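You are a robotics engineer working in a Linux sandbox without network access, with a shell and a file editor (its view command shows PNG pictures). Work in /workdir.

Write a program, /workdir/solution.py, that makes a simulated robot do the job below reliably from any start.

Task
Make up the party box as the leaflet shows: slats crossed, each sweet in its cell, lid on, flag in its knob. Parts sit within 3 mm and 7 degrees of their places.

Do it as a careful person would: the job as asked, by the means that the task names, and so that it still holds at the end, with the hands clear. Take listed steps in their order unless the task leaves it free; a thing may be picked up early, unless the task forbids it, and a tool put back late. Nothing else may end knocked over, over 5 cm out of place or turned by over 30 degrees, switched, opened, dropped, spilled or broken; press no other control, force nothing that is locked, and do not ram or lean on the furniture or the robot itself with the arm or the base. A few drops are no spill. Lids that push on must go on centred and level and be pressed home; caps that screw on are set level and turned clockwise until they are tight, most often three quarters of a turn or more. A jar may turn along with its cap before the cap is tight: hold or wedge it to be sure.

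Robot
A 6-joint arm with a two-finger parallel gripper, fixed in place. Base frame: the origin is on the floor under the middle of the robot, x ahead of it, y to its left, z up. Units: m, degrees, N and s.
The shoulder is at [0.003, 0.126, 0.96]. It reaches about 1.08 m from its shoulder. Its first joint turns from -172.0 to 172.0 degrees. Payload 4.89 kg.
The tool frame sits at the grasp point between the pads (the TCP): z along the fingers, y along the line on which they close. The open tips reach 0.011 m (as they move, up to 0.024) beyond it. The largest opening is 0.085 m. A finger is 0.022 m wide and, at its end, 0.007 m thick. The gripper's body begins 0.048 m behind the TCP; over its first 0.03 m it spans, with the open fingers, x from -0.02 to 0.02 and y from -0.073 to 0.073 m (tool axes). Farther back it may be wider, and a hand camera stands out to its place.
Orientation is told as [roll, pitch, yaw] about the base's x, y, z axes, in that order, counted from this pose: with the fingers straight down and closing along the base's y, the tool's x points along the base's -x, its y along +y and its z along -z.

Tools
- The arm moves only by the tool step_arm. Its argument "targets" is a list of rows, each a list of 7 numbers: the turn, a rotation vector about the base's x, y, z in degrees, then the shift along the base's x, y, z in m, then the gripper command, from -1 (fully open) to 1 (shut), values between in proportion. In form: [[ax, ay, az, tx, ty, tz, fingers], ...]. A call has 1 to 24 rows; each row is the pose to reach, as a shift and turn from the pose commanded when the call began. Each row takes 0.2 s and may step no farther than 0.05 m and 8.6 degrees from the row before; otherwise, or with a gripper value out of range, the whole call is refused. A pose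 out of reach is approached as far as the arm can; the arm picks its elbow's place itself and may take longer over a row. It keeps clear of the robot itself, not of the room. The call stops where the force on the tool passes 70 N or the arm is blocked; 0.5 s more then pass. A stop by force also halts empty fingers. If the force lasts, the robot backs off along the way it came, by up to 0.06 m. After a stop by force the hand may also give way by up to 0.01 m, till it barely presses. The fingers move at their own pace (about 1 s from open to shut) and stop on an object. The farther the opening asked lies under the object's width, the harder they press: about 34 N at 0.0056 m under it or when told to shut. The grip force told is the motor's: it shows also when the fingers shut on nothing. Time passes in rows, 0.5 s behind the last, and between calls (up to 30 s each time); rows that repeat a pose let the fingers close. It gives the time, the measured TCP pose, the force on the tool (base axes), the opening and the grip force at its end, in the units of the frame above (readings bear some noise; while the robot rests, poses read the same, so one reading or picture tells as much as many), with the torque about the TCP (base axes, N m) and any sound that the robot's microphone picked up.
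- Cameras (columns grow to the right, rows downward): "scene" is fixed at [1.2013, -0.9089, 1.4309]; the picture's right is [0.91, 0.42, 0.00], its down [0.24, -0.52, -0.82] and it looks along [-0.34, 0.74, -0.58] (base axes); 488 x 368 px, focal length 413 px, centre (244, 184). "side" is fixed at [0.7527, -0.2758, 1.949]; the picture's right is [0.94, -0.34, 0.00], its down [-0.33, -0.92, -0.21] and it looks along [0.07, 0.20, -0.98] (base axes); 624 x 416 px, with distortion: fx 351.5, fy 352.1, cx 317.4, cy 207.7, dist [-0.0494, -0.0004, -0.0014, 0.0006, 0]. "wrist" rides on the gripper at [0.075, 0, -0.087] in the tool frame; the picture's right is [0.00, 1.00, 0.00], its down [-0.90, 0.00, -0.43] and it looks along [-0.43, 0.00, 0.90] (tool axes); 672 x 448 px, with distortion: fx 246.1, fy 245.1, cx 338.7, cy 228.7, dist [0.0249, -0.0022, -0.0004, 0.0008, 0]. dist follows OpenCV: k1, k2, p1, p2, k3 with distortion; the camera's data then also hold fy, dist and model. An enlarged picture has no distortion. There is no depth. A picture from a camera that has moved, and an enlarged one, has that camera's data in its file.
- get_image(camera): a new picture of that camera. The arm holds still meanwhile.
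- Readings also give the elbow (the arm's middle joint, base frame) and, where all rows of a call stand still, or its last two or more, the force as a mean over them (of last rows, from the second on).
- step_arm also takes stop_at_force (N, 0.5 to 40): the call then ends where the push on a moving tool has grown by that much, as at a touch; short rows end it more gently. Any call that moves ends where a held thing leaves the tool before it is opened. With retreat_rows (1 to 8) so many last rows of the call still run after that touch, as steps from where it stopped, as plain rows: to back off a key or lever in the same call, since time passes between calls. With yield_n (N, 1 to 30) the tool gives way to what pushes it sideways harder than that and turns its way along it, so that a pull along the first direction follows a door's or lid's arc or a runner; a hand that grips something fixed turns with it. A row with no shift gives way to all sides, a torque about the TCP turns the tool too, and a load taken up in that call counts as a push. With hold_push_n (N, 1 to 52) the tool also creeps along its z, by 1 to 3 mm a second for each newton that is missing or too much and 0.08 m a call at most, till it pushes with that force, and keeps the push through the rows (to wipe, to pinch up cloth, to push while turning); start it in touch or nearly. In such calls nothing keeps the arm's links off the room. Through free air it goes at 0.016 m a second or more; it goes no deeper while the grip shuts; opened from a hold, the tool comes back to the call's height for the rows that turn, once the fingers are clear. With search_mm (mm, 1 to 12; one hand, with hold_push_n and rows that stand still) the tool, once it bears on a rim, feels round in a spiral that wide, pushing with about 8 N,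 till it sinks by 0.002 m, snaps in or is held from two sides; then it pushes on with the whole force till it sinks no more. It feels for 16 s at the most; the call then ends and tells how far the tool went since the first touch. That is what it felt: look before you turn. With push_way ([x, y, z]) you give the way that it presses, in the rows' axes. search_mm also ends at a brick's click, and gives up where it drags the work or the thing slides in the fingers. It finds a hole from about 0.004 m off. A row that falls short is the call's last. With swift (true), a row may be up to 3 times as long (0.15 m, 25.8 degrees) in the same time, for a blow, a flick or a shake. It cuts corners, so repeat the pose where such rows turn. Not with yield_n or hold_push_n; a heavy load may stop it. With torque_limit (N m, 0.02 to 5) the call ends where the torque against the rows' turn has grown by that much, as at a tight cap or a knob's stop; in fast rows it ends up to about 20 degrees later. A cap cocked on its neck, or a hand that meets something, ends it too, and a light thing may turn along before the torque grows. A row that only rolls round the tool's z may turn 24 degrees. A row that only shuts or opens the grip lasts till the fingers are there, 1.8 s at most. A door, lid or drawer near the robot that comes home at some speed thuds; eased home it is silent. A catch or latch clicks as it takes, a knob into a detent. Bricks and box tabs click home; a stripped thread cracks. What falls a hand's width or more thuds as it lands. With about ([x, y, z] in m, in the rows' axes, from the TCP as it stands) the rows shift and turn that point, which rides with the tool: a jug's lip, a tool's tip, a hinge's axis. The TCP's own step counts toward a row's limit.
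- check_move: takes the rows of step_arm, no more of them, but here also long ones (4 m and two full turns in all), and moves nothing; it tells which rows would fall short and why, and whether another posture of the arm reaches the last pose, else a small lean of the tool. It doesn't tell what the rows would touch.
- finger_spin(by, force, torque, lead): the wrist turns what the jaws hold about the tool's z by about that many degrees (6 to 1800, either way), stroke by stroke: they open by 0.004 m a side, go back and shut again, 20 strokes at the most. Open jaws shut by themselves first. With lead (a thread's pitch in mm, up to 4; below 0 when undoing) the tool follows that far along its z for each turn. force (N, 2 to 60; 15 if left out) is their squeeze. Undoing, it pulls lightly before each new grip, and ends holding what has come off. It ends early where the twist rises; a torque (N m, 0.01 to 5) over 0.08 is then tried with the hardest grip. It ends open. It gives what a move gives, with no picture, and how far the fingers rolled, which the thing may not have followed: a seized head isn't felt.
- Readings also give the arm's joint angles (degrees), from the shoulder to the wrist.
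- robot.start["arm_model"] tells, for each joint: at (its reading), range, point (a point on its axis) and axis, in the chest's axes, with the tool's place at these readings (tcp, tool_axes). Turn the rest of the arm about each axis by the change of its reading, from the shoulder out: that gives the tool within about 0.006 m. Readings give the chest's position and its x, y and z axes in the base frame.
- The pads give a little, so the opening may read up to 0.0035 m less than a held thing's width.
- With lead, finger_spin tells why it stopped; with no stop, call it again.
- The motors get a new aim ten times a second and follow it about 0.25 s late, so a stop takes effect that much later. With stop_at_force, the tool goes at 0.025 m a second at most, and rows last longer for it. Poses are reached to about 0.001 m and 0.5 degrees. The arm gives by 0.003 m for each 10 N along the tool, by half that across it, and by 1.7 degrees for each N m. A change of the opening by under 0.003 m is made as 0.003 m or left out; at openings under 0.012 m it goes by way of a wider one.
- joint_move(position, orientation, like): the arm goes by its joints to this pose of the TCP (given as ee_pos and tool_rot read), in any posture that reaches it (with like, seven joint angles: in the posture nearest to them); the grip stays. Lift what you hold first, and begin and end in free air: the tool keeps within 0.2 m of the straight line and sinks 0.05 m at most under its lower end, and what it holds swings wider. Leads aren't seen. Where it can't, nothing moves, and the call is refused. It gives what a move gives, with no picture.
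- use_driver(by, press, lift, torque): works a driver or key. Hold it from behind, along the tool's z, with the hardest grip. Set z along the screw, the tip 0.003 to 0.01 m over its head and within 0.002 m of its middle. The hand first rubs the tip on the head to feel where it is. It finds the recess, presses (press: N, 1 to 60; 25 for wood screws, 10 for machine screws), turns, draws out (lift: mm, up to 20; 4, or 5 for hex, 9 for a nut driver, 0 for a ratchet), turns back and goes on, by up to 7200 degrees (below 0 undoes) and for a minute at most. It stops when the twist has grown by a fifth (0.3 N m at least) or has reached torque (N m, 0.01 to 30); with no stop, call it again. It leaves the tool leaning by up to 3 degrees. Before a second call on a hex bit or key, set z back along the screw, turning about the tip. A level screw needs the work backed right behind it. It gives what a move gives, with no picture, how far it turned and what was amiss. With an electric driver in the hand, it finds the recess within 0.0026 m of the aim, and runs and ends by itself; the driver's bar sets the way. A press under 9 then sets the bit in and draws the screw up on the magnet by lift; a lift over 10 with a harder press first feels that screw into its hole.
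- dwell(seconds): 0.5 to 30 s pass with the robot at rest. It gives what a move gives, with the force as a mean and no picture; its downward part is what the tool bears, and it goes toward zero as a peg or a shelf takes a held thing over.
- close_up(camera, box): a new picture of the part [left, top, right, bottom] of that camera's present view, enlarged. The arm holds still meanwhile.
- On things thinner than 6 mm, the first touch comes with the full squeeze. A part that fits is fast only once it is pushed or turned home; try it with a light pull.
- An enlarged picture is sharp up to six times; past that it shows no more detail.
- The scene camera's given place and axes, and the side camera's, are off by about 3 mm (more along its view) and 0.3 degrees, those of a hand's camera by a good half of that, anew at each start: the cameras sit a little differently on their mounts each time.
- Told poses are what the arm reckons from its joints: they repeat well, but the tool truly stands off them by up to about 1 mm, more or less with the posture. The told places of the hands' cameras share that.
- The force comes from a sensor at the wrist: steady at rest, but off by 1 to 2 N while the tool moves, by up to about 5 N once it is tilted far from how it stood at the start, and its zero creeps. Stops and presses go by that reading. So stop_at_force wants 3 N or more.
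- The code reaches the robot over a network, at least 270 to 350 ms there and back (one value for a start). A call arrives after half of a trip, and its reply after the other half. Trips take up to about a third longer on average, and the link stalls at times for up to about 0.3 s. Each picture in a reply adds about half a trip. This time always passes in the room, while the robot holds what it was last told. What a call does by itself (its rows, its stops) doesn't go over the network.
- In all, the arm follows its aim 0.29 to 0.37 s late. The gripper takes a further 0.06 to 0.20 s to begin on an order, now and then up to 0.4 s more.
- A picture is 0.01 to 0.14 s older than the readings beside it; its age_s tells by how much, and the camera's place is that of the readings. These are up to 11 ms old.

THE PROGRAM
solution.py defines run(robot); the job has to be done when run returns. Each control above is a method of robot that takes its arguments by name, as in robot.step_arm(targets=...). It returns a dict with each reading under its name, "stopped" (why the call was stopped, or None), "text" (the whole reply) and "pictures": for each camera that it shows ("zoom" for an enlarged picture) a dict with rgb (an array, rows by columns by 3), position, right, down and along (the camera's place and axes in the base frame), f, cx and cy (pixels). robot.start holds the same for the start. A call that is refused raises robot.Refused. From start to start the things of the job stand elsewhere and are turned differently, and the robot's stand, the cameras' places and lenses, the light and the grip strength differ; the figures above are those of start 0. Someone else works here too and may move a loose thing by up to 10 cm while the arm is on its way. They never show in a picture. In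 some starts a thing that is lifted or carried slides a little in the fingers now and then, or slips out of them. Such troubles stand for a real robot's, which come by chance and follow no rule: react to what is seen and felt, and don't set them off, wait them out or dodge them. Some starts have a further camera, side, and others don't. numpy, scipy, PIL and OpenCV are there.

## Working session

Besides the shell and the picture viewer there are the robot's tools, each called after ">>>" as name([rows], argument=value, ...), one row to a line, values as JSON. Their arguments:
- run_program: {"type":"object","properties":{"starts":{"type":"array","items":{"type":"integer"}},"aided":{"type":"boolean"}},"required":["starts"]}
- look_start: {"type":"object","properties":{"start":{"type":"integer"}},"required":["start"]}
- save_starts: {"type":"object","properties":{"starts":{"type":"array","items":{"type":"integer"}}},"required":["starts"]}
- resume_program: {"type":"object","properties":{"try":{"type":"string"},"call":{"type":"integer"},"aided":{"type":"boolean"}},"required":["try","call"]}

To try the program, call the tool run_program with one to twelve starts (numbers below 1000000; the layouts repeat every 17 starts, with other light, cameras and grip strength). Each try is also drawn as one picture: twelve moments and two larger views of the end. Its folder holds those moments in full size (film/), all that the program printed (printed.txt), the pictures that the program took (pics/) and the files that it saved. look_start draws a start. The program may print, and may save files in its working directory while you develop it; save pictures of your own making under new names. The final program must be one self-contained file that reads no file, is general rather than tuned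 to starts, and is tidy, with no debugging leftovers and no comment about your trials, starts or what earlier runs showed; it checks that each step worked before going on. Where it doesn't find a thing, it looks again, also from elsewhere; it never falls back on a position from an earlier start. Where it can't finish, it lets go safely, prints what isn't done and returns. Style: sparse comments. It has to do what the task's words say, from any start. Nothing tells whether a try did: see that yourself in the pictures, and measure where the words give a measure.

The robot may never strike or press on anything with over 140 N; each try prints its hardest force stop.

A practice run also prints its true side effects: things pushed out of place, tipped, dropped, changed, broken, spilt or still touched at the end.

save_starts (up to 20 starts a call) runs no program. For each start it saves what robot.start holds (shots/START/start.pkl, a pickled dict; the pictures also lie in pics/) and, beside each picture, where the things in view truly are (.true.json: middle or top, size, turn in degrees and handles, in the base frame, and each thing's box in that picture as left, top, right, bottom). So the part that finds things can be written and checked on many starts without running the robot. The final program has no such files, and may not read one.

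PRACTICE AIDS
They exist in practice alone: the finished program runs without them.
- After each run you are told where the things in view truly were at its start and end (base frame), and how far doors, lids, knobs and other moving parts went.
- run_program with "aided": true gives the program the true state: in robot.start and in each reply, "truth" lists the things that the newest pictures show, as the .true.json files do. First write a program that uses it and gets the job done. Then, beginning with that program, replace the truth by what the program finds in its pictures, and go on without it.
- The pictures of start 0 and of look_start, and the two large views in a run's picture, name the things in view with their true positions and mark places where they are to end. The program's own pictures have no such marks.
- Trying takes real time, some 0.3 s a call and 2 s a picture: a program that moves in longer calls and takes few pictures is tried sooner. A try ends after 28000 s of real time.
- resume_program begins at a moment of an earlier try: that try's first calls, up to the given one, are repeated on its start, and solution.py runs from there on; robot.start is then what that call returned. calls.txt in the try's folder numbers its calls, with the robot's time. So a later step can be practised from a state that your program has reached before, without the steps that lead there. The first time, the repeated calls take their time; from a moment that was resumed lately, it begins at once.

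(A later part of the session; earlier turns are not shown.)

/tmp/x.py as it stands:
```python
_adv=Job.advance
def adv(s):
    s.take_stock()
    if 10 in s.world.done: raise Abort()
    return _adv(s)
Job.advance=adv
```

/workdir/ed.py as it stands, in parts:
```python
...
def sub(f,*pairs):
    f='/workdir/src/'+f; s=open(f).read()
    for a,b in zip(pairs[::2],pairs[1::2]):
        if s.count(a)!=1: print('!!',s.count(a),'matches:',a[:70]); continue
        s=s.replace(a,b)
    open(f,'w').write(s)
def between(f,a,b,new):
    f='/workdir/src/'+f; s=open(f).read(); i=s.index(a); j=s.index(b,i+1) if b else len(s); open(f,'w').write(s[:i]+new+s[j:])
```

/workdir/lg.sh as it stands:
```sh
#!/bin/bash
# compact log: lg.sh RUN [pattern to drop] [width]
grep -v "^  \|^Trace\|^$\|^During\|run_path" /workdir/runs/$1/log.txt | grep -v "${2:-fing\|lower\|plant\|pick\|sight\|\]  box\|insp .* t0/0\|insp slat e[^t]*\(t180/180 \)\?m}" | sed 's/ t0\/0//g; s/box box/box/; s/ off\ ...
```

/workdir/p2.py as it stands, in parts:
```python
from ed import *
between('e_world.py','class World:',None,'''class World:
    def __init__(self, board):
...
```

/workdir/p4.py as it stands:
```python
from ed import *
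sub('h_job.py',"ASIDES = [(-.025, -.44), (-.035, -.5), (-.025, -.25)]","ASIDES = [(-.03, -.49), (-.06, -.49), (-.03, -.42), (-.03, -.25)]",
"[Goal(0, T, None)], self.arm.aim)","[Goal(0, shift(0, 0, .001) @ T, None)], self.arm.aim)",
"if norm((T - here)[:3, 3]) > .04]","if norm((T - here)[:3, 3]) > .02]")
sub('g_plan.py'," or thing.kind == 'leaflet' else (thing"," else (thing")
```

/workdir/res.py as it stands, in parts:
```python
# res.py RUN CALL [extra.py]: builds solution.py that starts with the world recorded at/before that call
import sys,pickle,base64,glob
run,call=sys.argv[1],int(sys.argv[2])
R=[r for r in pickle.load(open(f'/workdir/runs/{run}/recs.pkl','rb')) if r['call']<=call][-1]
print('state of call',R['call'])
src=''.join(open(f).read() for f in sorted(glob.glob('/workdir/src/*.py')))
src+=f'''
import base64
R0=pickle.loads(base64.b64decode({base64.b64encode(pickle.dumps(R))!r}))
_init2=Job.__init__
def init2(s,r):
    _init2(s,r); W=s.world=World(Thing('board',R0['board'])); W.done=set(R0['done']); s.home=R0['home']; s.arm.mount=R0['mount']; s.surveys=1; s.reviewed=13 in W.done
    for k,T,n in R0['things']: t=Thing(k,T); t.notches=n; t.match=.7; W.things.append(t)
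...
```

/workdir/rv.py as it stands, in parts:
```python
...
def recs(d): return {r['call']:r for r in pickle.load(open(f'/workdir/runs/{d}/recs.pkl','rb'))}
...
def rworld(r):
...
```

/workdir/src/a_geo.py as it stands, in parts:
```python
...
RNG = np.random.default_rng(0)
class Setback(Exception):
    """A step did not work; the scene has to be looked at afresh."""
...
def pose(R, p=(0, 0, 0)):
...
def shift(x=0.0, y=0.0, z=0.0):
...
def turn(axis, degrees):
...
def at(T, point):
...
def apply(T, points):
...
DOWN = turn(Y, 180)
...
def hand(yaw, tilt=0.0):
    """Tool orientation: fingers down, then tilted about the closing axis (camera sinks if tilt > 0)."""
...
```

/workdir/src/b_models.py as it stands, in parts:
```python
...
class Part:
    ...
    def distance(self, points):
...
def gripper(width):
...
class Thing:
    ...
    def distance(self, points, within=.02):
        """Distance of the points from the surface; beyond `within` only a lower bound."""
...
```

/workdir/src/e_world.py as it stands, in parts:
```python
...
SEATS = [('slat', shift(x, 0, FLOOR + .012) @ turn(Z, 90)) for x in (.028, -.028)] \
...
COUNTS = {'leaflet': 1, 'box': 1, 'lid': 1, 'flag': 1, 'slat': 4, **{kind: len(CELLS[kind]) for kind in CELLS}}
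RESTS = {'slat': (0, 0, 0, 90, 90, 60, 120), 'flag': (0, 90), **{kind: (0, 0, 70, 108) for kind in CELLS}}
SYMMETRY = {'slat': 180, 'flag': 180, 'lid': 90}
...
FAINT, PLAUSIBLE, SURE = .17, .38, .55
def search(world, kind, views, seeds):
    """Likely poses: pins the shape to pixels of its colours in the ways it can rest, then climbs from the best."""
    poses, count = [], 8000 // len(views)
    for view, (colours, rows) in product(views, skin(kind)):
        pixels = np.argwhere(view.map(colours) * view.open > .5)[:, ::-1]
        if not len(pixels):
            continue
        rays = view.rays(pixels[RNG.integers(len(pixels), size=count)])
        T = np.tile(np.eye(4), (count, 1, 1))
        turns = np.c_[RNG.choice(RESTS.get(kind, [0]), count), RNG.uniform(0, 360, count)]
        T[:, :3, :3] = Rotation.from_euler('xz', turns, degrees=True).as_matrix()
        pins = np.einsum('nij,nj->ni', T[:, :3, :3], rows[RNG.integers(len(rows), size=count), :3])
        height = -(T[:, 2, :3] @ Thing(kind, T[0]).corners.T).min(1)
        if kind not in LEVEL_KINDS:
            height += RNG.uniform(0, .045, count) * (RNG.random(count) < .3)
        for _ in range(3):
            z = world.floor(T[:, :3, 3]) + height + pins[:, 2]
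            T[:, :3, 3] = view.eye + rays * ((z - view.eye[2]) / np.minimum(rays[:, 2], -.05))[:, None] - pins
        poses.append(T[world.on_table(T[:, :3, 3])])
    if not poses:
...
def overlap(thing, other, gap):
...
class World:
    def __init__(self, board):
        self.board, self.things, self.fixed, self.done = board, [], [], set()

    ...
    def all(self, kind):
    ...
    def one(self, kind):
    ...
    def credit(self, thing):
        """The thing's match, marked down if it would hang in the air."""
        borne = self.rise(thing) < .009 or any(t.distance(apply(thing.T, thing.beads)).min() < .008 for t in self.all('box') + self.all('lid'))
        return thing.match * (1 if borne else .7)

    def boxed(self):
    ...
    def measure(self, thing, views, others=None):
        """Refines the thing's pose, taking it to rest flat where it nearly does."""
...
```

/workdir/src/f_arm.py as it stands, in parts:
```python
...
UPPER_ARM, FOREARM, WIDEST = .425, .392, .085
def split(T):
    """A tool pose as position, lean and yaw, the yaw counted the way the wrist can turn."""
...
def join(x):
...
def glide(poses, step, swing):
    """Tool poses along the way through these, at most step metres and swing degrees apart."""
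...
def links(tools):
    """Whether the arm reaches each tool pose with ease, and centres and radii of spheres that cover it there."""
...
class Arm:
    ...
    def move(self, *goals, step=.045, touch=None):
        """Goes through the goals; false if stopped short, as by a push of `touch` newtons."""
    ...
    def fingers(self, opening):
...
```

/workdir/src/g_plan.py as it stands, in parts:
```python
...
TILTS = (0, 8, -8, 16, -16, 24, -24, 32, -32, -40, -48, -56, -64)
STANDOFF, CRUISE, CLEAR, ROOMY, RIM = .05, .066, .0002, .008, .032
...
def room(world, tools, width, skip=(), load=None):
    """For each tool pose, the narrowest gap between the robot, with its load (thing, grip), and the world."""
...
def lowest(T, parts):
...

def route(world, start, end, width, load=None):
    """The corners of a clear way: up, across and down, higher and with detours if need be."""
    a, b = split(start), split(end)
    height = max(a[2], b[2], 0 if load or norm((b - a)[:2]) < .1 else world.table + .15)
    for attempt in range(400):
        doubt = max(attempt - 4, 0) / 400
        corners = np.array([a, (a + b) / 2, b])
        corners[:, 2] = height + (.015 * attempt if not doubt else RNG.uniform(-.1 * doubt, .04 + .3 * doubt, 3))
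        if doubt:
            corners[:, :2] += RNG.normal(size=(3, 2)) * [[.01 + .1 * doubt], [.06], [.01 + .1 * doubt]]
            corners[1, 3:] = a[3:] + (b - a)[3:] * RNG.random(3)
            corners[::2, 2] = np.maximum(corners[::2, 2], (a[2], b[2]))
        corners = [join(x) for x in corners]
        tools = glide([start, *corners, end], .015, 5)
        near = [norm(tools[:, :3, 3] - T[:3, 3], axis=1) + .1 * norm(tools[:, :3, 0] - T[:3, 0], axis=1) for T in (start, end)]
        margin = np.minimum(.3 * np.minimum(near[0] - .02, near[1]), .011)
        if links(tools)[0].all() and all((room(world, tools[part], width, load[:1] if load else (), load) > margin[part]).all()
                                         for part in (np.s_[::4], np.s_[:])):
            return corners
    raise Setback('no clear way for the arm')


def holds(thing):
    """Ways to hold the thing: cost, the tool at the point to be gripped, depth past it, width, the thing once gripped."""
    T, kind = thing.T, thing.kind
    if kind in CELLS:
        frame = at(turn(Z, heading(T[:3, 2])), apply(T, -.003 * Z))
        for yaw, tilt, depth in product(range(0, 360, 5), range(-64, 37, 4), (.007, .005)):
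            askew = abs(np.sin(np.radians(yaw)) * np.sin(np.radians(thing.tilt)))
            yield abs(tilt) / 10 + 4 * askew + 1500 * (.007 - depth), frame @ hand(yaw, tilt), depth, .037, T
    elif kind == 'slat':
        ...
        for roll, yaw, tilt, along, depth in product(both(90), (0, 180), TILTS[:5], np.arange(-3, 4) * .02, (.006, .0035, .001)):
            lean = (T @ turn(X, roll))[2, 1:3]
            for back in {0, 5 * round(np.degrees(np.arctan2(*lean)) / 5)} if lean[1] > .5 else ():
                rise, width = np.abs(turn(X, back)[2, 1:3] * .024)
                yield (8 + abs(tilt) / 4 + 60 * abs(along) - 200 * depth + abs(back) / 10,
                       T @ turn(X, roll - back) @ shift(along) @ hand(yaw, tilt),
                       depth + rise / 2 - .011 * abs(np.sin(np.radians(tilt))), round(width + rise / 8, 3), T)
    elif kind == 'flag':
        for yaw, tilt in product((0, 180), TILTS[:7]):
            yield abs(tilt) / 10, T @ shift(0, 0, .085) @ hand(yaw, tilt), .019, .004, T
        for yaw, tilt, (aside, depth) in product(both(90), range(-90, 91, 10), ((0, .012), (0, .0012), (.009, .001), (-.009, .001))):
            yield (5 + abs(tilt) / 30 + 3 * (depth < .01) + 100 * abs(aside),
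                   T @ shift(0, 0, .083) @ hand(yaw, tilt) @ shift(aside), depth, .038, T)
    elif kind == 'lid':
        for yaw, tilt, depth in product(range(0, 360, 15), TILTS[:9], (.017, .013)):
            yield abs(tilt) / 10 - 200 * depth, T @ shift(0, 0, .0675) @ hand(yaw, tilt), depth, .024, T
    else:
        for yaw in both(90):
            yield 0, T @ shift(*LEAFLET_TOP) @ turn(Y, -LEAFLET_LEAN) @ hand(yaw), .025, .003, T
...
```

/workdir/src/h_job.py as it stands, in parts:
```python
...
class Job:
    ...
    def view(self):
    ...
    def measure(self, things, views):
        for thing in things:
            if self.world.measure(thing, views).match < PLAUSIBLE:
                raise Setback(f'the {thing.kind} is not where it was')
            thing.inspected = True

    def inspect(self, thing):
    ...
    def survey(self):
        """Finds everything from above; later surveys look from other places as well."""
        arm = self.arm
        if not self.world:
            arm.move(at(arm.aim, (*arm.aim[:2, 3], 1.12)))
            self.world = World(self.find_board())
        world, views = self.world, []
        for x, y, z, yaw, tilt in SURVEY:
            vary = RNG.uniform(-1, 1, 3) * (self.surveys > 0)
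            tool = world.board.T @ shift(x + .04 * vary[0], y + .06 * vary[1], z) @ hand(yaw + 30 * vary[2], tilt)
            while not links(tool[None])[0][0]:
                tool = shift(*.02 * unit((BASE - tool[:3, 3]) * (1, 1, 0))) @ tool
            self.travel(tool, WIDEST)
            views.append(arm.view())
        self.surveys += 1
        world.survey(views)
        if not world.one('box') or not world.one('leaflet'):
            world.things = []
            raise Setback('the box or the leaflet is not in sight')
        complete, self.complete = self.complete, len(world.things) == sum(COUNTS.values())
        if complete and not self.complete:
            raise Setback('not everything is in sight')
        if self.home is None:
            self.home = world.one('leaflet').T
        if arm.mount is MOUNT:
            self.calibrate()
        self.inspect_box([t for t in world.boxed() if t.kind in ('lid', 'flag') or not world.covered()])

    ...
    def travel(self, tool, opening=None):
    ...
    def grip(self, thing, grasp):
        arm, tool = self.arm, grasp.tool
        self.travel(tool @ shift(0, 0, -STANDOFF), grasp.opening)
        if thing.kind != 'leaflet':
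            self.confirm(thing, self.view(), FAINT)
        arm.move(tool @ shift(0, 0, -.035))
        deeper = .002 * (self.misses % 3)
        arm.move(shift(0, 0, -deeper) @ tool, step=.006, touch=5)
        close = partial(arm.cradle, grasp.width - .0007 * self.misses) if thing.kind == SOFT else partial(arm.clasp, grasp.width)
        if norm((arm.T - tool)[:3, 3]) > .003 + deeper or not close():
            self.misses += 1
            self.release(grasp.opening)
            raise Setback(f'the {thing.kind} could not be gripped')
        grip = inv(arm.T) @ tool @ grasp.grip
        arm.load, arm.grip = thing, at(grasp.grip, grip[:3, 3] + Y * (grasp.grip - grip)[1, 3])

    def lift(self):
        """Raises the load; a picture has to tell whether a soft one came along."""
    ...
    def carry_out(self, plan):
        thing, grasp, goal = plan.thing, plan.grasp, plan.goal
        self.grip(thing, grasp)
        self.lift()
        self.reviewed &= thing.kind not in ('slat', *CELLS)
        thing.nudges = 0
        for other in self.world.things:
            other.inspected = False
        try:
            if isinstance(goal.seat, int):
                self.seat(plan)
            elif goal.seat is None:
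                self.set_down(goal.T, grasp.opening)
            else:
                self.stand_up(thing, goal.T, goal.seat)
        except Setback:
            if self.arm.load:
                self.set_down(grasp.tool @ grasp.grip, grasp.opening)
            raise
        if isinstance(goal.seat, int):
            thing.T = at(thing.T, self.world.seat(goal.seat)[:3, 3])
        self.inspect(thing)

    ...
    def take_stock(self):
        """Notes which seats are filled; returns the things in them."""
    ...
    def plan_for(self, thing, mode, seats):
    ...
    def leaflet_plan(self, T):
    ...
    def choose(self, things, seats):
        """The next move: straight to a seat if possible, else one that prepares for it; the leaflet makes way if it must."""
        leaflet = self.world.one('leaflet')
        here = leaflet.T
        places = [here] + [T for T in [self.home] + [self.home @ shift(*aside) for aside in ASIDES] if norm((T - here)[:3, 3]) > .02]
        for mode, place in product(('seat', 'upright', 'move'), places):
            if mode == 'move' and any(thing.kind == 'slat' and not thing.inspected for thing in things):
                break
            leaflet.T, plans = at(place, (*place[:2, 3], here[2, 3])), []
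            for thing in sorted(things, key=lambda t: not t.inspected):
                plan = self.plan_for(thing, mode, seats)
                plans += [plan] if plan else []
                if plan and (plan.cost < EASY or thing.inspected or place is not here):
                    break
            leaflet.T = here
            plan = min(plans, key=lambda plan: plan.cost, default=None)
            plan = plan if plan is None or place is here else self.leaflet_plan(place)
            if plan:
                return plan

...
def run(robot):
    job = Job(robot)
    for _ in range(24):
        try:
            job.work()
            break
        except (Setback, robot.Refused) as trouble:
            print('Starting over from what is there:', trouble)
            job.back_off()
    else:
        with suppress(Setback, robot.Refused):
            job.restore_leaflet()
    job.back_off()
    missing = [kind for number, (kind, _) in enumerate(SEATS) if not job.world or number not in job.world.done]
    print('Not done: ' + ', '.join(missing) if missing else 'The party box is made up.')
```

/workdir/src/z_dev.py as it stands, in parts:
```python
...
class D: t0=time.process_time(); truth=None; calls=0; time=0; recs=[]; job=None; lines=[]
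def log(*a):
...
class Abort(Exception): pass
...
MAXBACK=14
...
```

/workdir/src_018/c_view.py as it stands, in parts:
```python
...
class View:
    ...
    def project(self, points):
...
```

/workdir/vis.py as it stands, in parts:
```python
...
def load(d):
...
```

```bash
cd /workdir && python - <<'E'
from ed import *
between('g_plan.py','def route(','def holds(','''def route(world, start, end, width, load=None):
    """The corners of a clear way: up, across and down, with detours if need be."""
    a, b = split(start), split(end)
    height = max(a[2], b[2], 0 if load or norm((b - a)[:2]) < .1 else world.table + .15)
    for attempt in range(500):
        doubt = max(attempt - 4, 0) / 500
        corners = np.array([a, (a + b) / 2, b])
        if doubt:
            corners[:, :2] += RNG.normal(size=(3, 2)) * [[.01 + .1 * doubt], [.06], [.01 + .1 * doubt]]
            corners[:, 2] += np.sqrt(RNG.random(3)) * (height + .04 + .2 * doubt * RNG.random() - corners[:, 2])
            corners[1, 3:] = a[3:] + (b - a)[3:] * RNG.random(3)
        else:
            corners[:, 2] = height + .015 * attempt
        corners = [join(x) for x in corners]
        tools = glide([start, *corners, end], .015, 5)
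        tools = tools[np.argmax(links(tools[:5])[0]):]
        near = [norm(tools[:, :3, 3] - T[:3, 3], axis=1) + .1 * norm(tools[:, :3, 0] - T[:3, 0], axis=1) for T in (start, end)]
        margin = np.minimum(.3 * np.minimum(near[0] - .02, near[1]), .011)
        if links(tools)[0].all() and all((room(world, tools[part], width, load[:1] if load else (), load) > margin[part]).all()
                                         for part in (np.s_[::4], np.s_[:])):
            return corners
    raise Setback('no clear way for the arm')


''')
sub('g_plan.py','''        for yaw, tilt in product((0, 180), TILTS[:7]):
            yield abs(tilt) / 10, T @ shift(0, 0, .085) @ hand(yaw, tilt), .019, .004, T
''','''        for yaw, tilt in product((0, 180), range(-88, 89, 8)):
            yield abs(tilt) / 10, T @ shift(0, 0, .066) @ hand(yaw, tilt), 0, .004, T
''')
sub('e_world.py','''        turns = np.c_[RNG.choice(RESTS.get(kind, [0]), count), RNG.uniform(0, 360, count)]
        T[:, :3, :3] = Rotation.from_euler('xz', turns, degrees=True).as_matrix()
''','''        rolls = RNG.choice((0, 0, 90), count) * (kind == 'flag')
        turns = np.c_[rolls, RNG.choice(RESTS.get(kind, [0]), count), RNG.uniform(0, 360, count)]
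        T[:, :3, :3] = Rotation.from_euler('zxz', turns, degrees=True).as_matrix()
''',"'flag': (0, 90)","'flag': (0, 90, 90)",
'self.board, self.things, self.fixed, self.done = board, [], [], set()','self.board, self.things, self.fixed, self.refuted, self.done = board, [], [], [], set()',
'''        """The thing's match, marked down if it would hang in the air."""''','''        """The thing's match, marked down if it would hang in the air or be where it can't."""''',
'''        return thing.match * (1 if borne else .7)
''','''        taken = self.all('leaflet') + self.all('cloth') + [t for t in self.refuted if t.kind == thing.kind]
        return thing.match * (1 if borne else .7) * (.6 if any(overlap(thing, t, .004) > .2 for t in taken) else 1)
''')
sub('h_job.py','''            if self.world.measure(thing, views).match < PLAUSIBLE:
''','''            expected = copy(thing)
            if self.world.measure(thing, views).match < PLAUSIBLE:
                self.world.refuted.append(expected)
''','''            self.travel(tool, WIDEST)
            views.append(arm.view())
''','''            with suppress(Setback):
                self.travel(tool, WIDEST)
            views.append(arm.view())
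''','''        deeper = .002 * (self.misses % 3)
''','''        flat = np.ptp(apply(thing.T, thing.corners)[:, 2]) < .007
        deeper = .002 * ((self.misses + flat) % 3)
''','''        thing.nudges = 0
        for other''','''        self.world.refuted, thing.nudges = [], 0
        for other''',
'plan = plan if plan is None or place is here else self.leaflet_plan(place)','plan = self.leaflet_plan(place) if plan and plan.thing.inspected and place is not here else plan',
'for _ in range(24):','for _ in range(40):')
E
./mk.sh; cat > tort.py <<'E'
# torture: after the job's step is done, takes the thing out again and drops it at random
_adv=Job.advance; D.rounds=0; D.mark=None
def adv(s):
    W=s.world; seated=s.take_stock()
    ready=W.done>=set(range(UPTO+1))
    if ready or D.mark is None and FIRST:
        if D.mark: log('ROUND',D.rounds,'ok: backs',getattr(D,'backs',0)-D.mark[0],'t %.0f'%(D.time-D.mark[1]))
        if D.rounds>=ROUNDS: raise Abort()
        rng=np.random.default_rng(SALT+D.rounds)
        n=PICK[rng.integers(len(PICK))]; t=seated[n] or [x for x in W.all(SEATS[n][0]) if x not in seated][0]
        if not t.inspected: s.inspect(t)
        p=s.plan_for(t,'seat',{n}) or s.plan_for(t,'move',{n})
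        s.grip(t,p.grasp); s.lift(); A=s.arm
        D.rounds+=1; D.mark=(getattr(D,'backs',0),D.time); W.done.discard(n); s.reviewed&=n>12
        for _ in range(50):
            far=rng.random()<.5; b=W.one('box').p; q=b[:2]+rng.uniform(-1,1,2)*.11 if not far else apply(W.board.T,np.array([rng.uniform(-.13,.1),rng.uniform(-.38,.38),0]))[:2]
            T=shift(*(q-(A.aim@A.grip)[:2,3]),.015)@A.aim@turn(Z,rng.uniform(-30,30))
            for dz in (0,.02,.04,.06):
                if room(W,(shift(0,0,dz)@T)[None],A.width+.012,[t],(t,A.grip))[0]>.01: break
            else: continue
            s.travel(shift(0,0,dz)@T); break
        log('INJECT drop',t.kind,(A.T@A.grip)[:3,3].round(3)); A.load=None; A.fingers(A.width+.012); raise Setback('dropped')
    return _adv(s)
Job.advance=adv; MAXBACK=36; FIRST=True
E
(cat tort.py; echo "UPTO=14; PICK=[14]; ROUNDS=8; SALT=1") > /tmp/x.py; python res.py 035_start7 421 /tmp/x.py
```

```text
1807 solution.py
state of call 421
```

>>> resume_program(try="035_start7", call=421, aided=true)

```text
start 7: the program ran to its end; ended at 4644 s after 1328 calls; force stops 0; side effects: sweets morango0 broken; picture: runs/042_start7/film.png
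truly, at the start (base frame, m): divider slat middle [0.81, 0.165, 0.764], turned -180.0 degrees; divider slat middle [0.81, 0.205, 0.764], turned -180.0 degrees; divider slat middle [0.81, 0.245, 0.764], turned -180.0 degrees; divider slat middle [0.81, 0.285, 0.764], turned -180.0 degrees; chocolate sweet middle [1.018, 0.051, 0.757], turned -169.0 degrees; chocolate sweet middle [0.825, 0.08, 0.769], turned -103.0 degrees; chocolate sweet middle [0.749, 0.012, 0.769], turned 110.0 degrees; chocolate sweet middle [0.951, -0.369, 0.769], turned -61.0 degrees; coconut sweet middle [1.039, -0.079, 0.757], turned 134.0 degrees; coconut sweet middle [0.806, 0.01, 0.769], turned -97.0 degrees; peanut fudge middle [0.87, 0.025, 0.768], turned 90.0 degrees; peanut fudge middle [0.749, 0.333, 0.756], turned 12.0 degrees; strawberry sweet middle [0.852, 0.328, 0.757], turned -1.0 degrees; window lid middle [0.766, -0.497, 0.785], turned -69.0 degrees; little flag middle [0.76, -0.292, 0.794], turned 90.0 degrees; yellow t-shirt middle [0.562, 0.246, 0.772], its own corners (two of the hem, then the upper outer ends) [[0.641, 0.25, 0.741], [0.569, 0.242, 0.741], [0.513, 0.344, 0.741], [0.617, 0.169, 0.741]], the middle of its top edge [0.478, 0.269, 0.745], 20% lying open
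truly, at the end (base frame, m): divider slat middle [0.849, -0.131, 0.77], turned 90.0 degrees; divider slat middle [0.906, -0.132, 0.77], turned 90.0 degrees; divider slat middle [0.878, -0.103, 0.77], turned 180.0 degrees; divider slat middle [0.877, -0.16, 0.77], turned 180.0 degrees; chocolate sweet middle [0.934, -0.075, 0.775], turned -166.0 degrees; chocolate sweet middle [0.82, -0.188, 0.775], turned -123.0 degrees; chocolate sweet middle [0.933, -0.188, 0.775], turned 152.0 degrees; chocolate sweet middle [0.821, -0.077, 0.775], turned -106.0 degrees; coconut sweet middle [0.821, -0.131, 0.775], turned -139.0 degrees; coconut sweet middle [0.934, -0.132, 0.775], turned -101.0 degrees; peanut fudge middle [0.878, -0.076, 0.774], turned 78.0 degrees; peanut fudge middle [0.878, -0.188, 0.774], turned -5.0 degrees; strawberry sweet middle [0.877, -0.132, 0.775], turned -2.0 degrees; window lid middle [0.878, -0.132, 0.791], turned -90.0 degrees; little flag middle [0.847, -0.373, 0.769], turned 108.0 degrees; sweets board middle [0.835, -0.13, 0.754], turned 90.0 degrees
Starting over from what is there: dropped
Starting over from what is there: dropped
Starting over from what is there: dropped
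Starting over from what is there: dropped
Starting over from what is there: dropped
Starting over from what is there: the flag could not be gripped
Starting over from what is there: the flag could not be gripped
Starting over from what is there: the flag could not be gripped
Starting over from what is there: the flag could not be gripped
Starting over from what is there: the flag could not be gripped
Starting over from what is there: the flag could not be gripped
Starting over from what is there: the flag could not be gripped
Starting over from what is there: the flag could not be gripped
Starting over from what is there: the flag could not be gripped
Starting over from what is there: the flag could not be gripped
Starting over from what is there: the flag could not be gripped
Starting over from what is there: the flag could not be gripped
Starting over from what is there: the flag could not be gripped
Starting over from what is there: the flag could not be gripped
Starting over from what is there: the flag could not be gripped
Starting over from what is there: the flag could not be gripped
Starting over from what is there: the flag could not be gripped
Starting over from what is there: the flag could not be gripped
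Starting over from what is there: the flag could not be gripped
Starting over from what is there: the flag could not be gripped
Starting over from what is there: the flag could not be gripped
Starting over from what is there: the flag could not be gripped
Starting over from what is there: the flag could not be gripped
Starting over from what is there: the flag could not be gripped
Starting over from what is there: the flag could not be gripped
Starting over from what is there: the flag could not be gripped
Starting over from what is there: the flag could not be gripped
Starting over from what is there: the flag could not be gripped
Starting over from what is there: the flag could not be gripped
Starting over from what is there: the flag could not be gripped
Starting over from what is there: the flag could not be gripped
Starting over from what is there: the flag could not be gripped
```

```bash
cd /workdir; ./lg.sh 042_start7 | sed 's/survey \([0-9]*\) .*| flag/survey \1 flag/' | cut -c1-130
```

```text
[426]  insp flag e0.2,-0.1,0.3 y-0.4 t7/7 m0.88 
[433] INJECT drop flag [0.801 0.12  0.822]
[450] survey 17 flag 0.69 T90
[460]  insp flag e-0.3,0.9,2.8 y-0.4 t92/90 m0.89 
[465] == leaflet [ 0.554 -0.13   0.741] T0 -> None [ 0.527 -0.621  0.741] yaw -90,-90 c0.3
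[483]  insp flag e-0.3,0.8,1.1 y-0.5 t91/90 m0.90 
[483] == flag [0.821 0.114 0.756] T91 -> 14 [ 0.878 -0.132  0.807] yaw -83,-1 tilt -21,70 c12.4
[501] ROUND 1 ok: backs 1 t 184
[508] INJECT drop flag [0.772 0.109 0.852]
[524] survey 17 flag 0.69 T90
[534]  insp flag e0.7,-0.2,0.8 y0.1 t91/90 m0.89 
[534] == flag [0.755 0.099 0.756] T91 -> None [0.804 0.09  0.757] yaw -8,-88 tilt 1,1 c12.4
[550]  insp flag e-0.4,-0.6,0.8 y-0.4 t89/90 m0.89 
[550] == flag [0.805 0.09  0.754] T89 -> 14 [ 0.878 -0.131  0.807] yaw 93,-1 tilt -59,30 c10.6
[568] ROUND 2 ok: backs 1 t 160
[575] INJECT drop flag [0.758 0.099 0.852]
[593] survey 17 flag 0.73 T89
[603]  insp flag e0.1,0.7,1.3 y-0.4 t90/90 m0.88 
[603] == flag [0.774 0.09  0.755] T90 -> 14 [ 0.878 -0.13   0.807] yaw -91,-1 tilt -20,70 c12.1
[621] ROUND 3 ok: backs 1 t 126
[628] INJECT drop flag [ 0.882 -0.026  0.852]
[645] survey 17 flag 0.64 T91
[655]  insp flag e0.1,0.0,1.4 y-0.4 t91/90 m0.90 
[655] == flag [0.867 0.035 0.756] T91 -> 14 [ 0.878 -0.13   0.807] yaw 144,-1 tilt -31,60 c13.0
[675] ROUND 4 ok: backs 1 t 132
[682] INJECT drop flag [ 0.792 -0.199  0.852]
[699] survey 17 flag 0.62 T88
[709]  insp flag e0.7,0.3,0.7 y0.3 t87/87 m0.84 
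[709] == flag [ 0.861 -0.413  0.768] T87 -> 14 [ 0.878 -0.13   0.807] yaw 108,89 tilt -55,32 c4.7
[716] SETBACK in grip the flag could not be gripped ['flag e0.7,0.3,0.7 y0.3 t87/87 m0.84']
[732] survey 17 flag 0.59 T90
[742]  insp flag e0.3,0.1,0.7 y0.5 t87/87 m0.86 
[742] == flag [ 0.861 -0.413  0.768] T87 -> 14 [ 0.878 -0.131  0.807] yaw 108,90 tilt -55,32 c4.7
[749] SETBACK in grip the flag could not be gripped ['flag e0.3,0.1,0.7 y0.5 t87/87 m0.86']
[765] survey 17 flag 0.63 T89
[775]  insp flag e0.5,0.1,0.3 y2.0 t87/87 m0.86 
[775] == flag [ 0.861 -0.413  0.767] T87 -> 14 [ 0.878 -0.131  0.807] yaw 108,90 tilt -55,32 c4.5
[782] SETBACK in grip the flag could not be gripped ['flag e0.5,0.1,0.3 y2.0 t87/87 m0.86']
[798] survey 17 flag 0.60 T90
[808]  insp flag e0.3,-0.0,0.2 y1.8 t87/87 m0.86 
[808] == flag [ 0.86  -0.413  0.767] T87 -> 14 [ 0.878 -0.131  0.808] yaw 108,90 tilt -55,32 c4.5
[815] SETBACK in grip the flag could not be gripped ['flag e0.3,-0.0,0.2 y1.8 t87/87 m0.86']
[832] survey 17 flag 0.53 T89
[842]  insp flag e0.4,0.1,0.5 y0.7 t87/87 m0.86 
[842] == flag [ 0.861 -0.413  0.767] T87 -> 14 [ 0.879 -0.131  0.808] yaw 108,90 tilt -55,32 c4.6
[849] SETBACK in grip the flag could not be gripped ['flag e0.4,0.1,0.5 y0.7 t87/87 m0.86']
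[865] survey 17 flag 0.56 T89
[875]  insp flag e0.3,-0.0,0.5 y-1.3 t87/87 m0.86 
[875] == flag [ 0.86  -0.413  0.768] T87 -> 14 [ 0.878 -0.131  0.808] yaw 108,90 tilt -55,32 c4.5
[882] SETBACK in grip the flag could not be gripped ['flag e0.3,-0.0,0.5 y-1.3 t87/87 m0.86']
[898] survey 17 flag 0.62 T88
[908]  insp flag e0.5,0.3,0.3 y0.6 t87/87 m0.85 
[908] == flag [ 0.861 -0.413  0.767] T87 -> 14 [ 0.878 -0.131  0.808] yaw 108,90 tilt -55,32 c4.5
[915] SETBACK in grip the flag could not be gripped ['flag e0.5,0.3,0.3 y0.6 t87/87 m0.85']
[932] survey 17 flag 0.64 T89
[942]  insp flag e0.4,0.2,0.2 y2.2 t87/87 m0.86 
[942] == flag [ 0.861 -0.413  0.767] T87 -> 14 [ 0.878 -0.131  0.807] yaw 108,90 tilt -55,32 c4.5
[949] SETBACK in grip the flag could not be gripped ['flag e0.4,0.2,0.2 y2.2 t87/87 m0.86']
[966] survey 17 flag 0.57 T89
[976]  insp flag e0.3,0.1,0.6 y-0.8 t87/87 m0.85 
[976] == flag [ 0.86  -0.413  0.768] T87 -> 14 [ 0.878 -0.131  0.807] yaw 108,90 tilt -55,32 c4.5
[983] SETBACK in grip the flag could not be gripped ['flag e0.3,0.1,0.6 y-0.8 t87/87 m0.85']
[1000] survey 17 flag 0.57 T89
[1010]  insp flag e0.2,0.1,0.3 y-0.9 t87/87 m0.85 
[1010] == flag [ 0.86  -0.413  0.767] T87 -> 14 [ 0.878 -0.131  0.808] yaw 108,90 tilt -55,32 c4.7
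[1017] SETBACK in grip the flag could not be gripped ['flag e0.2,0.1,0.3 y-0.9 t87/87 m0.85']
[1032] survey 17 flag 0.58 T89
[1042]  insp flag e0.2,-0.0,0.4 y2.0 t87/87 m0.86 
[1042] == flag [ 0.86  -0.413  0.767] T87 -> 14 [ 0.878 -0.132  0.807] yaw 108,90 tilt -55,32 c4.6
[1049] SETBACK in grip the flag could not be gripped ['flag e0.2,-0.0,0.4 y2.0 t87/87 m0.86']
[1065] survey 17 flag 0.62 T90
[1075]  insp flag e0.4,0.0,0.3 y1.0 t87/87 m0.86 
[1075] == flag [ 0.86  -0.413  0.767] T87 -> 14 [ 0.878 -0.132  0.807] yaw 108,90 tilt -55,32 c4.5
[1082] SETBACK in grip the flag could not be gripped ['flag e0.4,0.0,0.3 y1.0 t87/87 m0.86']
[1099] survey 17 flag 0.56 T89
[1109]  insp flag e0.2,-0.0,0.1 y-1.3 t87/87 m0.87 
[1109] == flag [ 0.86  -0.413  0.767] T87 -> 14 [ 0.878 -0.132  0.807] yaw 108,90 tilt -55,32 c4.5
[1116] SETBACK in grip the flag could not be gripped ['flag e0.2,-0.0,0.1 y-1.3 t87/87 m0.87']
[1132] survey 17 flag 0.60 T88
[1142]  insp flag e0.3,0.1,0.0 y0.7 t87/87 m0.86 
[1142] == flag [ 0.86  -0.413  0.767] T87 -> 14 [ 0.878 -0.132  0.808] yaw 108,90 tilt -55,32 c4.7
[1149] SETBACK in grip the flag could not be gripped ['flag e0.3,0.1,0.0 y0.7 t87/87 m0.86']
[1164] survey 17 flag 0.67 T87
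[1174]  insp flag e0.4,-0.0,0.1 y0.5 t87/87 m0.86 
[1174] == flag [ 0.861 -0.413  0.767] T87 -> 14 [ 0.878 -0.131  0.808] yaw 108,90 tilt -55,32 c4.6
[1181] SETBACK in grip the flag could not be gripped ['flag e0.4,-0.0,0.1 y0.5 t87/87 m0.86']
[1198] survey 17 flag 0.57 T89
[1208]  insp flag e0.5,0.2,0.7 y-2.9 t87/87 m0.85 
[1208] == flag [ 0.861 -0.413  0.768] T87 -> 14 [ 0.878 -0.132  0.807] yaw 108,90 tilt -55,32 c4.6
[1215] SETBACK in grip the flag could not be gripped ['flag e0.5,0.2,0.7 y-2.9 t87/87 m0.85']
[1232] survey 17 flag 0.58 T89
[1242]  insp flag e0.5,0.1,0.4 y0.3 t87/87 m0.87 
[1242] == flag [ 0.861 -0.413  0.767] T87 -> 14 [ 0.878 -0.132  0.807] yaw 108,90 tilt -55,32 c4.5
[1249] SETBACK in grip the flag could not be gripped ['flag e0.5,0.1,0.4 y0.3 t87/87 m0.87']
[1265] survey 17 flag 0.66 T89
[1275]  insp flag e0.4,0.1,0.1 y0.7 t87/87 m0.86 
[1275] == flag [ 0.861 -0.413  0.767] T87 -> 14 [ 0.878 -0.132  0.807] yaw 108,90 tilt -55,32 c4.7
[1282] SETBACK in grip the flag could not be gripped ['flag e0.4,0.1,0.1 y0.7 t87/87 m0.86']
[1299] survey 17 flag 0.63 T88
[1309]  insp flag e0.4,0.2,0.4 y2.8 t87/87 m0.87 
[1309] == flag [ 0.861 -0.413  0.767] T87 -> 14 [ 0.878 -0.132  0.807] yaw 108,90 tilt -55,32 c4.6
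[1316] SETBACK in grip the flag could not be gripped ['flag e0.4,0.2,0.4 y2.8 t87/87 m0.87']
[1333] survey 17 flag 0.57 T89
[1343]  insp flag e0.4,-0.2,0.1 y0.4 t87/87 m0.87 
[1343] == flag [ 0.86  -0.414  0.767] T87 -> 14 [ 0.878 -0.132  0.807] yaw 108,90 tilt -55,32 c4.7
[1350] SETBACK in grip the flag could not be gripped ['flag e0.4,-0.2,0.1 y0.4 t87/87 m0.87']
[1366] survey 17 flag 0.67 T88
[1376]  insp flag e0.3,0.1,0.2 y-4.2 t87/87 m0.86 
[1376] == flag [ 0.86  -0.413  0.767] T87 -> 14 [ 0.878 -0.132  0.807] yaw 108,90 tilt -55,32 c4.6
[1383] SETBACK in grip the flag could not be gripped ['flag e0.3,0.1,0.2 y-4.2 t87/87 m0.86']
[1399] survey 17 flag 0.64 T91
[1409]  insp flag e0.4,0.1,-0.1 y0.7 t87/87 m0.86 
[1409] == flag [ 0.861 -0.413  0.767] T87 -> 14 [ 0.878 -0.132  0.807] yaw 108,90 tilt -55,32 c4.5
[1416] SETBACK in grip the flag could not be gripped ['flag e0.4,0.1,-0.1 y0.7 t87/87 m0.86']
[1432] survey 17 flag 0.62 T89
[1442]  insp flag e0.5,0.2,0.8 y-0.2 t87/87 m0.85 
[1442] == flag [ 0.861 -0.413  0.768] T87 -> 14 [ 0.878 -0.132  0.808] yaw 108,90 tilt -55,32 c4.5
[1449] SETBACK in grip the flag could not be gripped ['flag e0.5,0.2,0.8 y-0.2 t87/87 m0.85']
[1465] survey 17 flag 0.57 T89
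[1475]  insp flag e0.3,0.2,0.4 y0.2 t87/87 m0.86 
[1475] == flag [ 0.86  -0.413  0.767] T87 -> 14 [ 0.878 -0.132  0.807] yaw 108,90 tilt -55,32 c4.7
[1482] SETBACK in grip the flag could not be gripped ['flag e0.3,0.2,0.4 y0.2 t87/87 m0.86']
[1498] survey 17 flag 0.61 T88
[1508]  insp flag e0.5,0.2,0.2 y-1.4 t87/87 m0.84 
[1508] == flag [ 0.861 -0.413  0.767] T87 -> 14 [ 0.878 -0.132  0.808] yaw 108,90 tilt -55,32 c4.5
[1515] SETBACK in grip the flag could not be gripped ['flag e0.5,0.2,0.2 y-1.4 t87/87 m0.84']
[1532] survey 17 flag 0.58 T88
[1542]  insp flag e0.2,-0.1,0.1 y1.0 t87/87 m0.85 
[1542] == flag [ 0.86  -0.413  0.767] T87 -> 14 [ 0.878 -0.132  0.808] yaw 108,90 tilt -55,32 c4.4
[1549] SETBACK in grip the flag could not be gripped ['flag e0.2,-0.1,0.1 y1.0 t87/87 m0.85']
[1565] survey 17 flag 0.56 T91
[1575]  insp flag e0.3,0.1,0.5 y-2.4 t87/87 m0.86 
[1575] == flag [ 0.861 -0.413  0.768] T87 -> 14 [ 0.878 -0.132  0.808] yaw 108,90 tilt -55,32 c4.7
[1582] SETBACK in grip the flag could not be gripped ['flag e0.3,0.1,0.5 y-2.4 t87/87 m0.86']
[1598] survey 17 flag 0.64 T89
[1608]  insp flag e0.4,0.1,0.1 y0.2 t87/87 m0.87 
[1608] == flag [ 0.861 -0.413  0.767] T87 -> 14 [ 0.878 -0.132  0.807] yaw 108,90 tilt -55,32 c4.5
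[1615] SETBACK in grip the flag could not be gripped ['flag e0.4,0.1,0.1 y0.2 t87/87 m0.87']
[1632] survey 17 flag 0.56 T90
[1642]  insp flag e0.5,-0.0,0.4 y3.8 t87/87 m0.87 
[1642] == flag [ 0.861 -0.413  0.767] T87 -> 14 [ 0.878 -0.132  0.807] yaw 108,90 tilt -55,32 c4.5
[1649] SETBACK in grip the flag could not be gripped ['flag e0.5,-0.0,0.4 y3.8 t87/87 m0.87']
[1666] survey 17 flag 0.57 T90
[1676]  insp flag e0.5,0.3,0.2 y3.2 t87/87 m0.86 
[1676] == flag [ 0.861 -0.413  0.767] T87 -> 14 [ 0.878 -0.132  0.807] yaw 108,90 tilt -55,32 c4.7
[1683] SETBACK in grip the flag could not be gripped ['flag e0.5,0.3,0.2 y3.2 t87/87 m0.86']
[1698] survey 17 flag 0.58 T90
[1708]  insp flag e0.4,0.2,0.6 y-0.6 t87/87 m0.85 
[1708] == flag [ 0.861 -0.413  0.768] T87 -> 14 [ 0.878 -0.132  0.808] yaw 108,90 tilt -55,32 c4.5
[1715] SETBACK in grip the flag could not be gripped ['flag e0.4,0.2,0.6 y-0.6 t87/87 m0.85']
[1732] survey 17 flag 0.56 T90
[1742]  insp flag e0.3,-0.2,0.3 y0.7 t87/87 m0.86 
[1742] == flag [ 0.861 -0.414  0.767] T87 -> 14 [ 0.878 -0.132  0.807] yaw 108,90 tilt -55,32 c4.6
[1749] SETBACK in grip the flag could not be gripped ['flag e0.3,-0.2,0.3 y0.7 t87/87 m0.86']
[1749] Traceback (most recent call last):
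[1749] END [0, 1, 2, 3, 4, 5, 6, 7, 8, 9, 10, 11, 12, 13] t 4643.4 cpu 455
```

```bash
cd /workdir && sed -n '/^\[709\] ==/,/SETBACK/p' runs/042_start7/log.txt | cut -c1-150; head -3 runs/042_start7/calls.txt; awk '$1>=709 && $1<=718' runs/042_start7/calls.txt; cat > t28.py <<'E'
from t24 import *
d='042_start7'; R=recs(d); c=[x for x in R if 709<x<716][0]; r=R[c]; W=rworld(r); T=r['T']@shift(0,0,STANDOFF)
print(c,split(T).round(3),r['width'])
f=W.one('flag'); print(f.p,f.T[:3,:3].round(2))
for t in W.things+W.fixed:
    W2=copy(W); W2.things=[t]; W2.fixed=[]
    g=room(W2,T[None],r['width'])
    if g.min()<.02: print(t.kind,(g*1000).round(1))
print([ (lowest(T,[p])-W.board.p[2]).round(4) for p in gripper(.019)])
ok,c_,rad=links(T[None]); print(ok,(c_[0,:,2]-rad).min()-W.board.p[2])
E
python t28.py
```

```text
[709] == flag [ 0.861 -0.413  0.768] T87 -> 14 [ 0.878 -0.13   0.807] yaw 108,89 tilt -55,32 w0.004 c4.7 t=1811
[716] SETBACK in grip the flag could not be gripped ['flag e0.7,0.3,0.7 y0.3 t87/87 m0.84']
1 1.2 s step_arm
2 1.6 s get_image
3 5.1 s step_arm
709 1811.4 s get_image
710 1818.4 s step_arm
711 1821.8 s step_arm
712 1822.1 s get_image
713 1823.5 s step_arm
714 1825.2 s step_arm
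715 1826.3 s step_arm
716 1828.3 s step_arm
717 1830.1 s step_arm
718 1835.9 s step_arm
712 [  0.834  -0.331   0.785 -52.777 -17.17  107.953] 0.0192
[ 0.8609 -0.4131  0.7678] [[ 0.01  0.95 -0.31]
 [-0.04  0.31  0.95]
 [ 1.   -0.    0.05]]
lid [9.1]
flag [7.]
[np.float64(0.0093), np.float64(0.0093), np.float64(0.016), np.float64(0.016), np.float64(0.025), np.float64(0.0249), np.float64(0.0416), np.float64(0.1184)]
[ True] 0.054636125499067933
```

```bash
cd /workdir && cat > solution.py <<'E'
import numpy as np
from scipy.spatial.transform import Rotation
def run(robot):
    r=robot.start; print(r['ee_pos'],r['tool_rot'],r['ft_force'],r['joint angles'] if 'joint angles' in r else '')
    z=-Rotation.from_euler('xyz',r['tool_rot'],degrees=True).as_matrix()[:,2]; g=1-2*.019/.085
    rows=[[0,0,0,*(z*.035*(k+1)/6).tolist(),g] for k in range(6)]
    r=robot.step_arm(targets=rows,stop_at_force=5); print(r['ee_pos'],r['ft_force'],r['wrist_torque'],r['stopped'])
    robot.get_image(camera='wrist'); robot.close_up(camera='scene',box=[100,60,400,300])
E
```

```text
(no output)
```

>>> resume_program(try="042_start7", call=713, aided=false)

```text
start 7: the program ran to its end; ended at 1826 s after 3 calls; force stops 0; side effects: sweets morango0 broken; sweets lid is still touched; picture: runs/043_start7/film.png
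truly, at the start (base frame, m): divider slat middle [0.81, 0.165, 0.764], turned -180.0 degrees; divider slat middle [0.81, 0.205, 0.764], turned -180.0 degrees; divider slat middle [0.81, 0.245, 0.764], turned -180.0 degrees; divider slat middle [0.81, 0.285, 0.764], turned -180.0 degrees; chocolate sweet middle [1.018, 0.051, 0.757], turned -169.0 degrees; chocolate sweet middle [0.825, 0.08, 0.769], turned -103.0 degrees; chocolate sweet middle [0.749, 0.012, 0.769], turned 110.0 degrees; chocolate sweet middle [0.951, -0.369, 0.769], turned -61.0 degrees; coconut sweet middle [1.039, -0.079, 0.757], turned 134.0 degrees; coconut sweet middle [0.806, 0.01, 0.769], turned -97.0 degrees; peanut fudge middle [0.87, 0.025, 0.768], turned 90.0 degrees; peanut fudge middle [0.749, 0.333, 0.756], turned 12.0 degrees; strawberry sweet middle [0.852, 0.328, 0.757], turned -1.0 degrees; window lid middle [0.766, -0.497, 0.785], turned -69.0 degrees; little flag middle [0.76, -0.292, 0.794], turned 90.0 degrees; yellow t-shirt middle [0.562, 0.246, 0.772], its own corners (two of the hem, then the upper outer ends) [[0.641, 0.25, 0.741], [0.569, 0.242, 0.741], [0.513, 0.344, 0.741], [0.617, 0.169, 0.741]], the middle of its top edge [0.478, 0.269, 0.745], 20% lying open
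truly, at the end (base frame, m): divider slat middle [0.848, -0.131, 0.77], turned 90.0 degrees; divider slat middle [0.905, -0.132, 0.77], turned 90.0 degrees; divider slat middle [0.878, -0.102, 0.77], turned 180.0 degrees; divider slat middle [0.877, -0.159, 0.77], turned 180.0 degrees; chocolate sweet middle [0.934, -0.075, 0.775], turned -166.0 degrees; chocolate sweet middle [0.82, -0.187, 0.775], turned -123.0 degrees; chocolate sweet middle [0.933, -0.188, 0.775], turned 152.0 degrees; chocolate sweet middle [0.821, -0.076, 0.775], turned -106.0 degrees; coconut sweet middle [0.821, -0.131, 0.775], turned -139.0 degrees; coconut sweet middle [0.933, -0.132, 0.775], turned -101.0 degrees; peanut fudge middle [0.878, -0.075, 0.774], turned 77.0 degrees; peanut fudge middle [0.878, -0.187, 0.774], turned -5.0 degrees; strawberry sweet middle [0.877, -0.132, 0.775], turned -2.0 degrees; window lid middle [0.878, -0.131, 0.791], turned -90.0 degrees; little flag middle [0.847, -0.373, 0.769], turned 108.0 degrees; sweets board middle [0.835, -0.13, 0.754], turned 90.0 degrees
[0.825, -0.3038, 0.8044] [-0.1, 55.5, 107.9] [2.0, -0.7, -3.1] [-20.1, 60.2, 0.0, 79.0, 181.0, 130.4, -144.0]
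[0.827, -0.3113, 0.7992] [2.4, -0.7, -2.6] [-0.32, 0.19, -0.29] stopped in row 4: the force on the tool changed by as much as was asked; the commanded pose now lies on the row's line, as far along as the tool got
```

```bash
cd /workdir && ls runs/043_start7/pics | tail -6; ls runs/043_start7/film | tail -4
```

```text
777_wrist.json
777_wrist.png
778_zoom.json
778_zoom.png
08_1615s.png
09_1704s.png
10_1797s.png
11_1826s.png
```

```bash
cd /workdir && python - <<'E'
from rv import *
import json
p=json.load(open('runs/043_start7/pics/778_zoom.json')); p['rgb']=cv2.imread('runs/043_start7/pics/778_zoom.png')[...,::-1].copy()
v=View(p); T=pose(Rotation.from_euler('xyz',[-0.1,55.5,107.9],degrees=True).as_matrix(),[0.827,-0.3113,0.7992])@DOWN
im=cv2.resize(p['rgb'][...,::-1],None,fx=2,fy=2,interpolation=cv2.INTER_CUBIC)
for part in gripper(.019): cv2.polylines(im,[cv2.convexHull((v.project(apply(T,part.points))*2).astype(np.int32))],True,(0,255,0),1)
ok,c,r=links(T[None])
for q,s in zip(c[0],r):
    cv2.circle(im,tuple((v.project(q)*2).astype(int)),int(2*s*v.f[0]/((q-v.eye)@v.T[:3,2])),(0,0,255),1)
print(im.shape); cv2.imwrite('v/a.png',im)
E
```

```text
(736, 976, 3)
```

View /workdir/v/a.png

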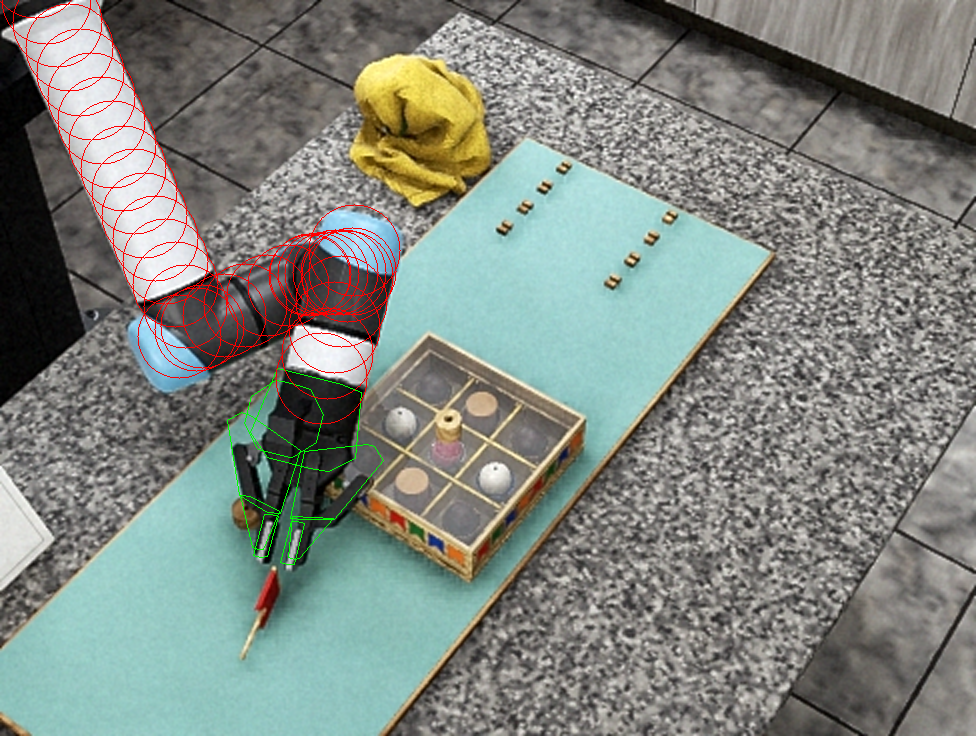

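```bash
cd /workdir && python - <<'E'
from t24 import *
R=recs('042_start7'); W=rworld(R[712]); lid=W.one('lid')
T=pose(Rotation.from_euler('xyz',[-0.1,55.5,107.9],degrees=True).as_matrix(),[0.827,-0.3113,0.7992])@DOWN
print([round(1000*lid.distance(apply(T,p.beads),.2).min()) for p in gripper(.019)])
ok,c,r=links(T[None]); g=lid.distance(c[0],.3)-r; print((g*1000).round()[-19:])
P=apply(inv(T)@lid.T,lid.beads); k=np.argsort(np.hypot(P[:,0],P[:,1]))[:400:40]; print((P[k]*1000).round())
E
python - <<'E'
import pickle
s=pickle.load(open('/workdir/shots/0/start.pkl','rb')); print(s['text'][:100]); print([k for k in s])
E
```

```text
[67, 75, 49, 70, 24, 31, 13, 94]
[113. 106.  99.  92.  85.  79.  72.  73.  70.  71.  78.  71.  78.  80.  67.  53.  50.  49.  35.]
[[ -48.   -8.  -76.]
 [ -48.  -24.  -73.]
 [ -59.   11.  -76.]
 [ -42.  -49.  -63.]
 [ -67.   15.  -72.]
 [ -72.  -15.  -56.]
 [ -68.  -34.  -51.]
 [ -80.   -2. -122.]
 [ -84.   11.  -74.]
 [ -87.    1. -107.]]
time_s: 0.0
ee_pos: [0.3671, 0.2857, 1.0292]
tool_rot: [0.0, 0.1, 0.0]
ft_force: [0.0, 0.0, 0.0]
wri
['stopped', 'text', 'time_s', 'ee_pos', 'tool_rot', 'ft_force', 'wrist_torque', 'grip_width', 'grip_force', 'joint angles', 'elbow', 'chest position', 'chest axes', 'pictures', 'arm_model']
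```

```bash
cd /workdir && cat > /tmp/x.py <<'E'
def work(s):
    A,W=s.arm,s.world; A.move(shift(0,0,.08)@A.aim,step=.015); lid=W.one('lid'); top=lid.p+(0,0,.0675)
    for tilt,sx in ((-90,-1),(90,1)):
        zs=(-.03,-.05,-.07,-.09,-.12,-.15,-.18)
        def P(yaw,z,h): return at(hand(yaw,tilt),top+h*Z)@shift(0,0,-z)
        ok=[yaw for yaw in range(0,360,10) if (room(W,np.array([P(yaw,z,h) for z in zs for h in (.03,.12)]),.019,[lid,W.one('box')])>.005).all()]
        log('yaws',ok)
        if not ok: continue
        yaw=ok[len(ok)//2]
        for z in zs:
            if sx>0 and z<-.04 and z>-.16: continue
            s.travel(P(yaw,z,.13 if sx>0 else .07),.019); A.move(P(yaw,z,.012),step=.004,touch=4); log('probe',sx,z,'%.1f'%((A.T[2,3]-top[2])*1000),D.last['ft_force']); A.move(P(yaw,z,.13 if sx>0 else .07))
    raise Abort()
Job.work=work; MAXBACK=0
E
python res.py 042_start7 713 /tmp/x.py
```

```text
state of call 712
```

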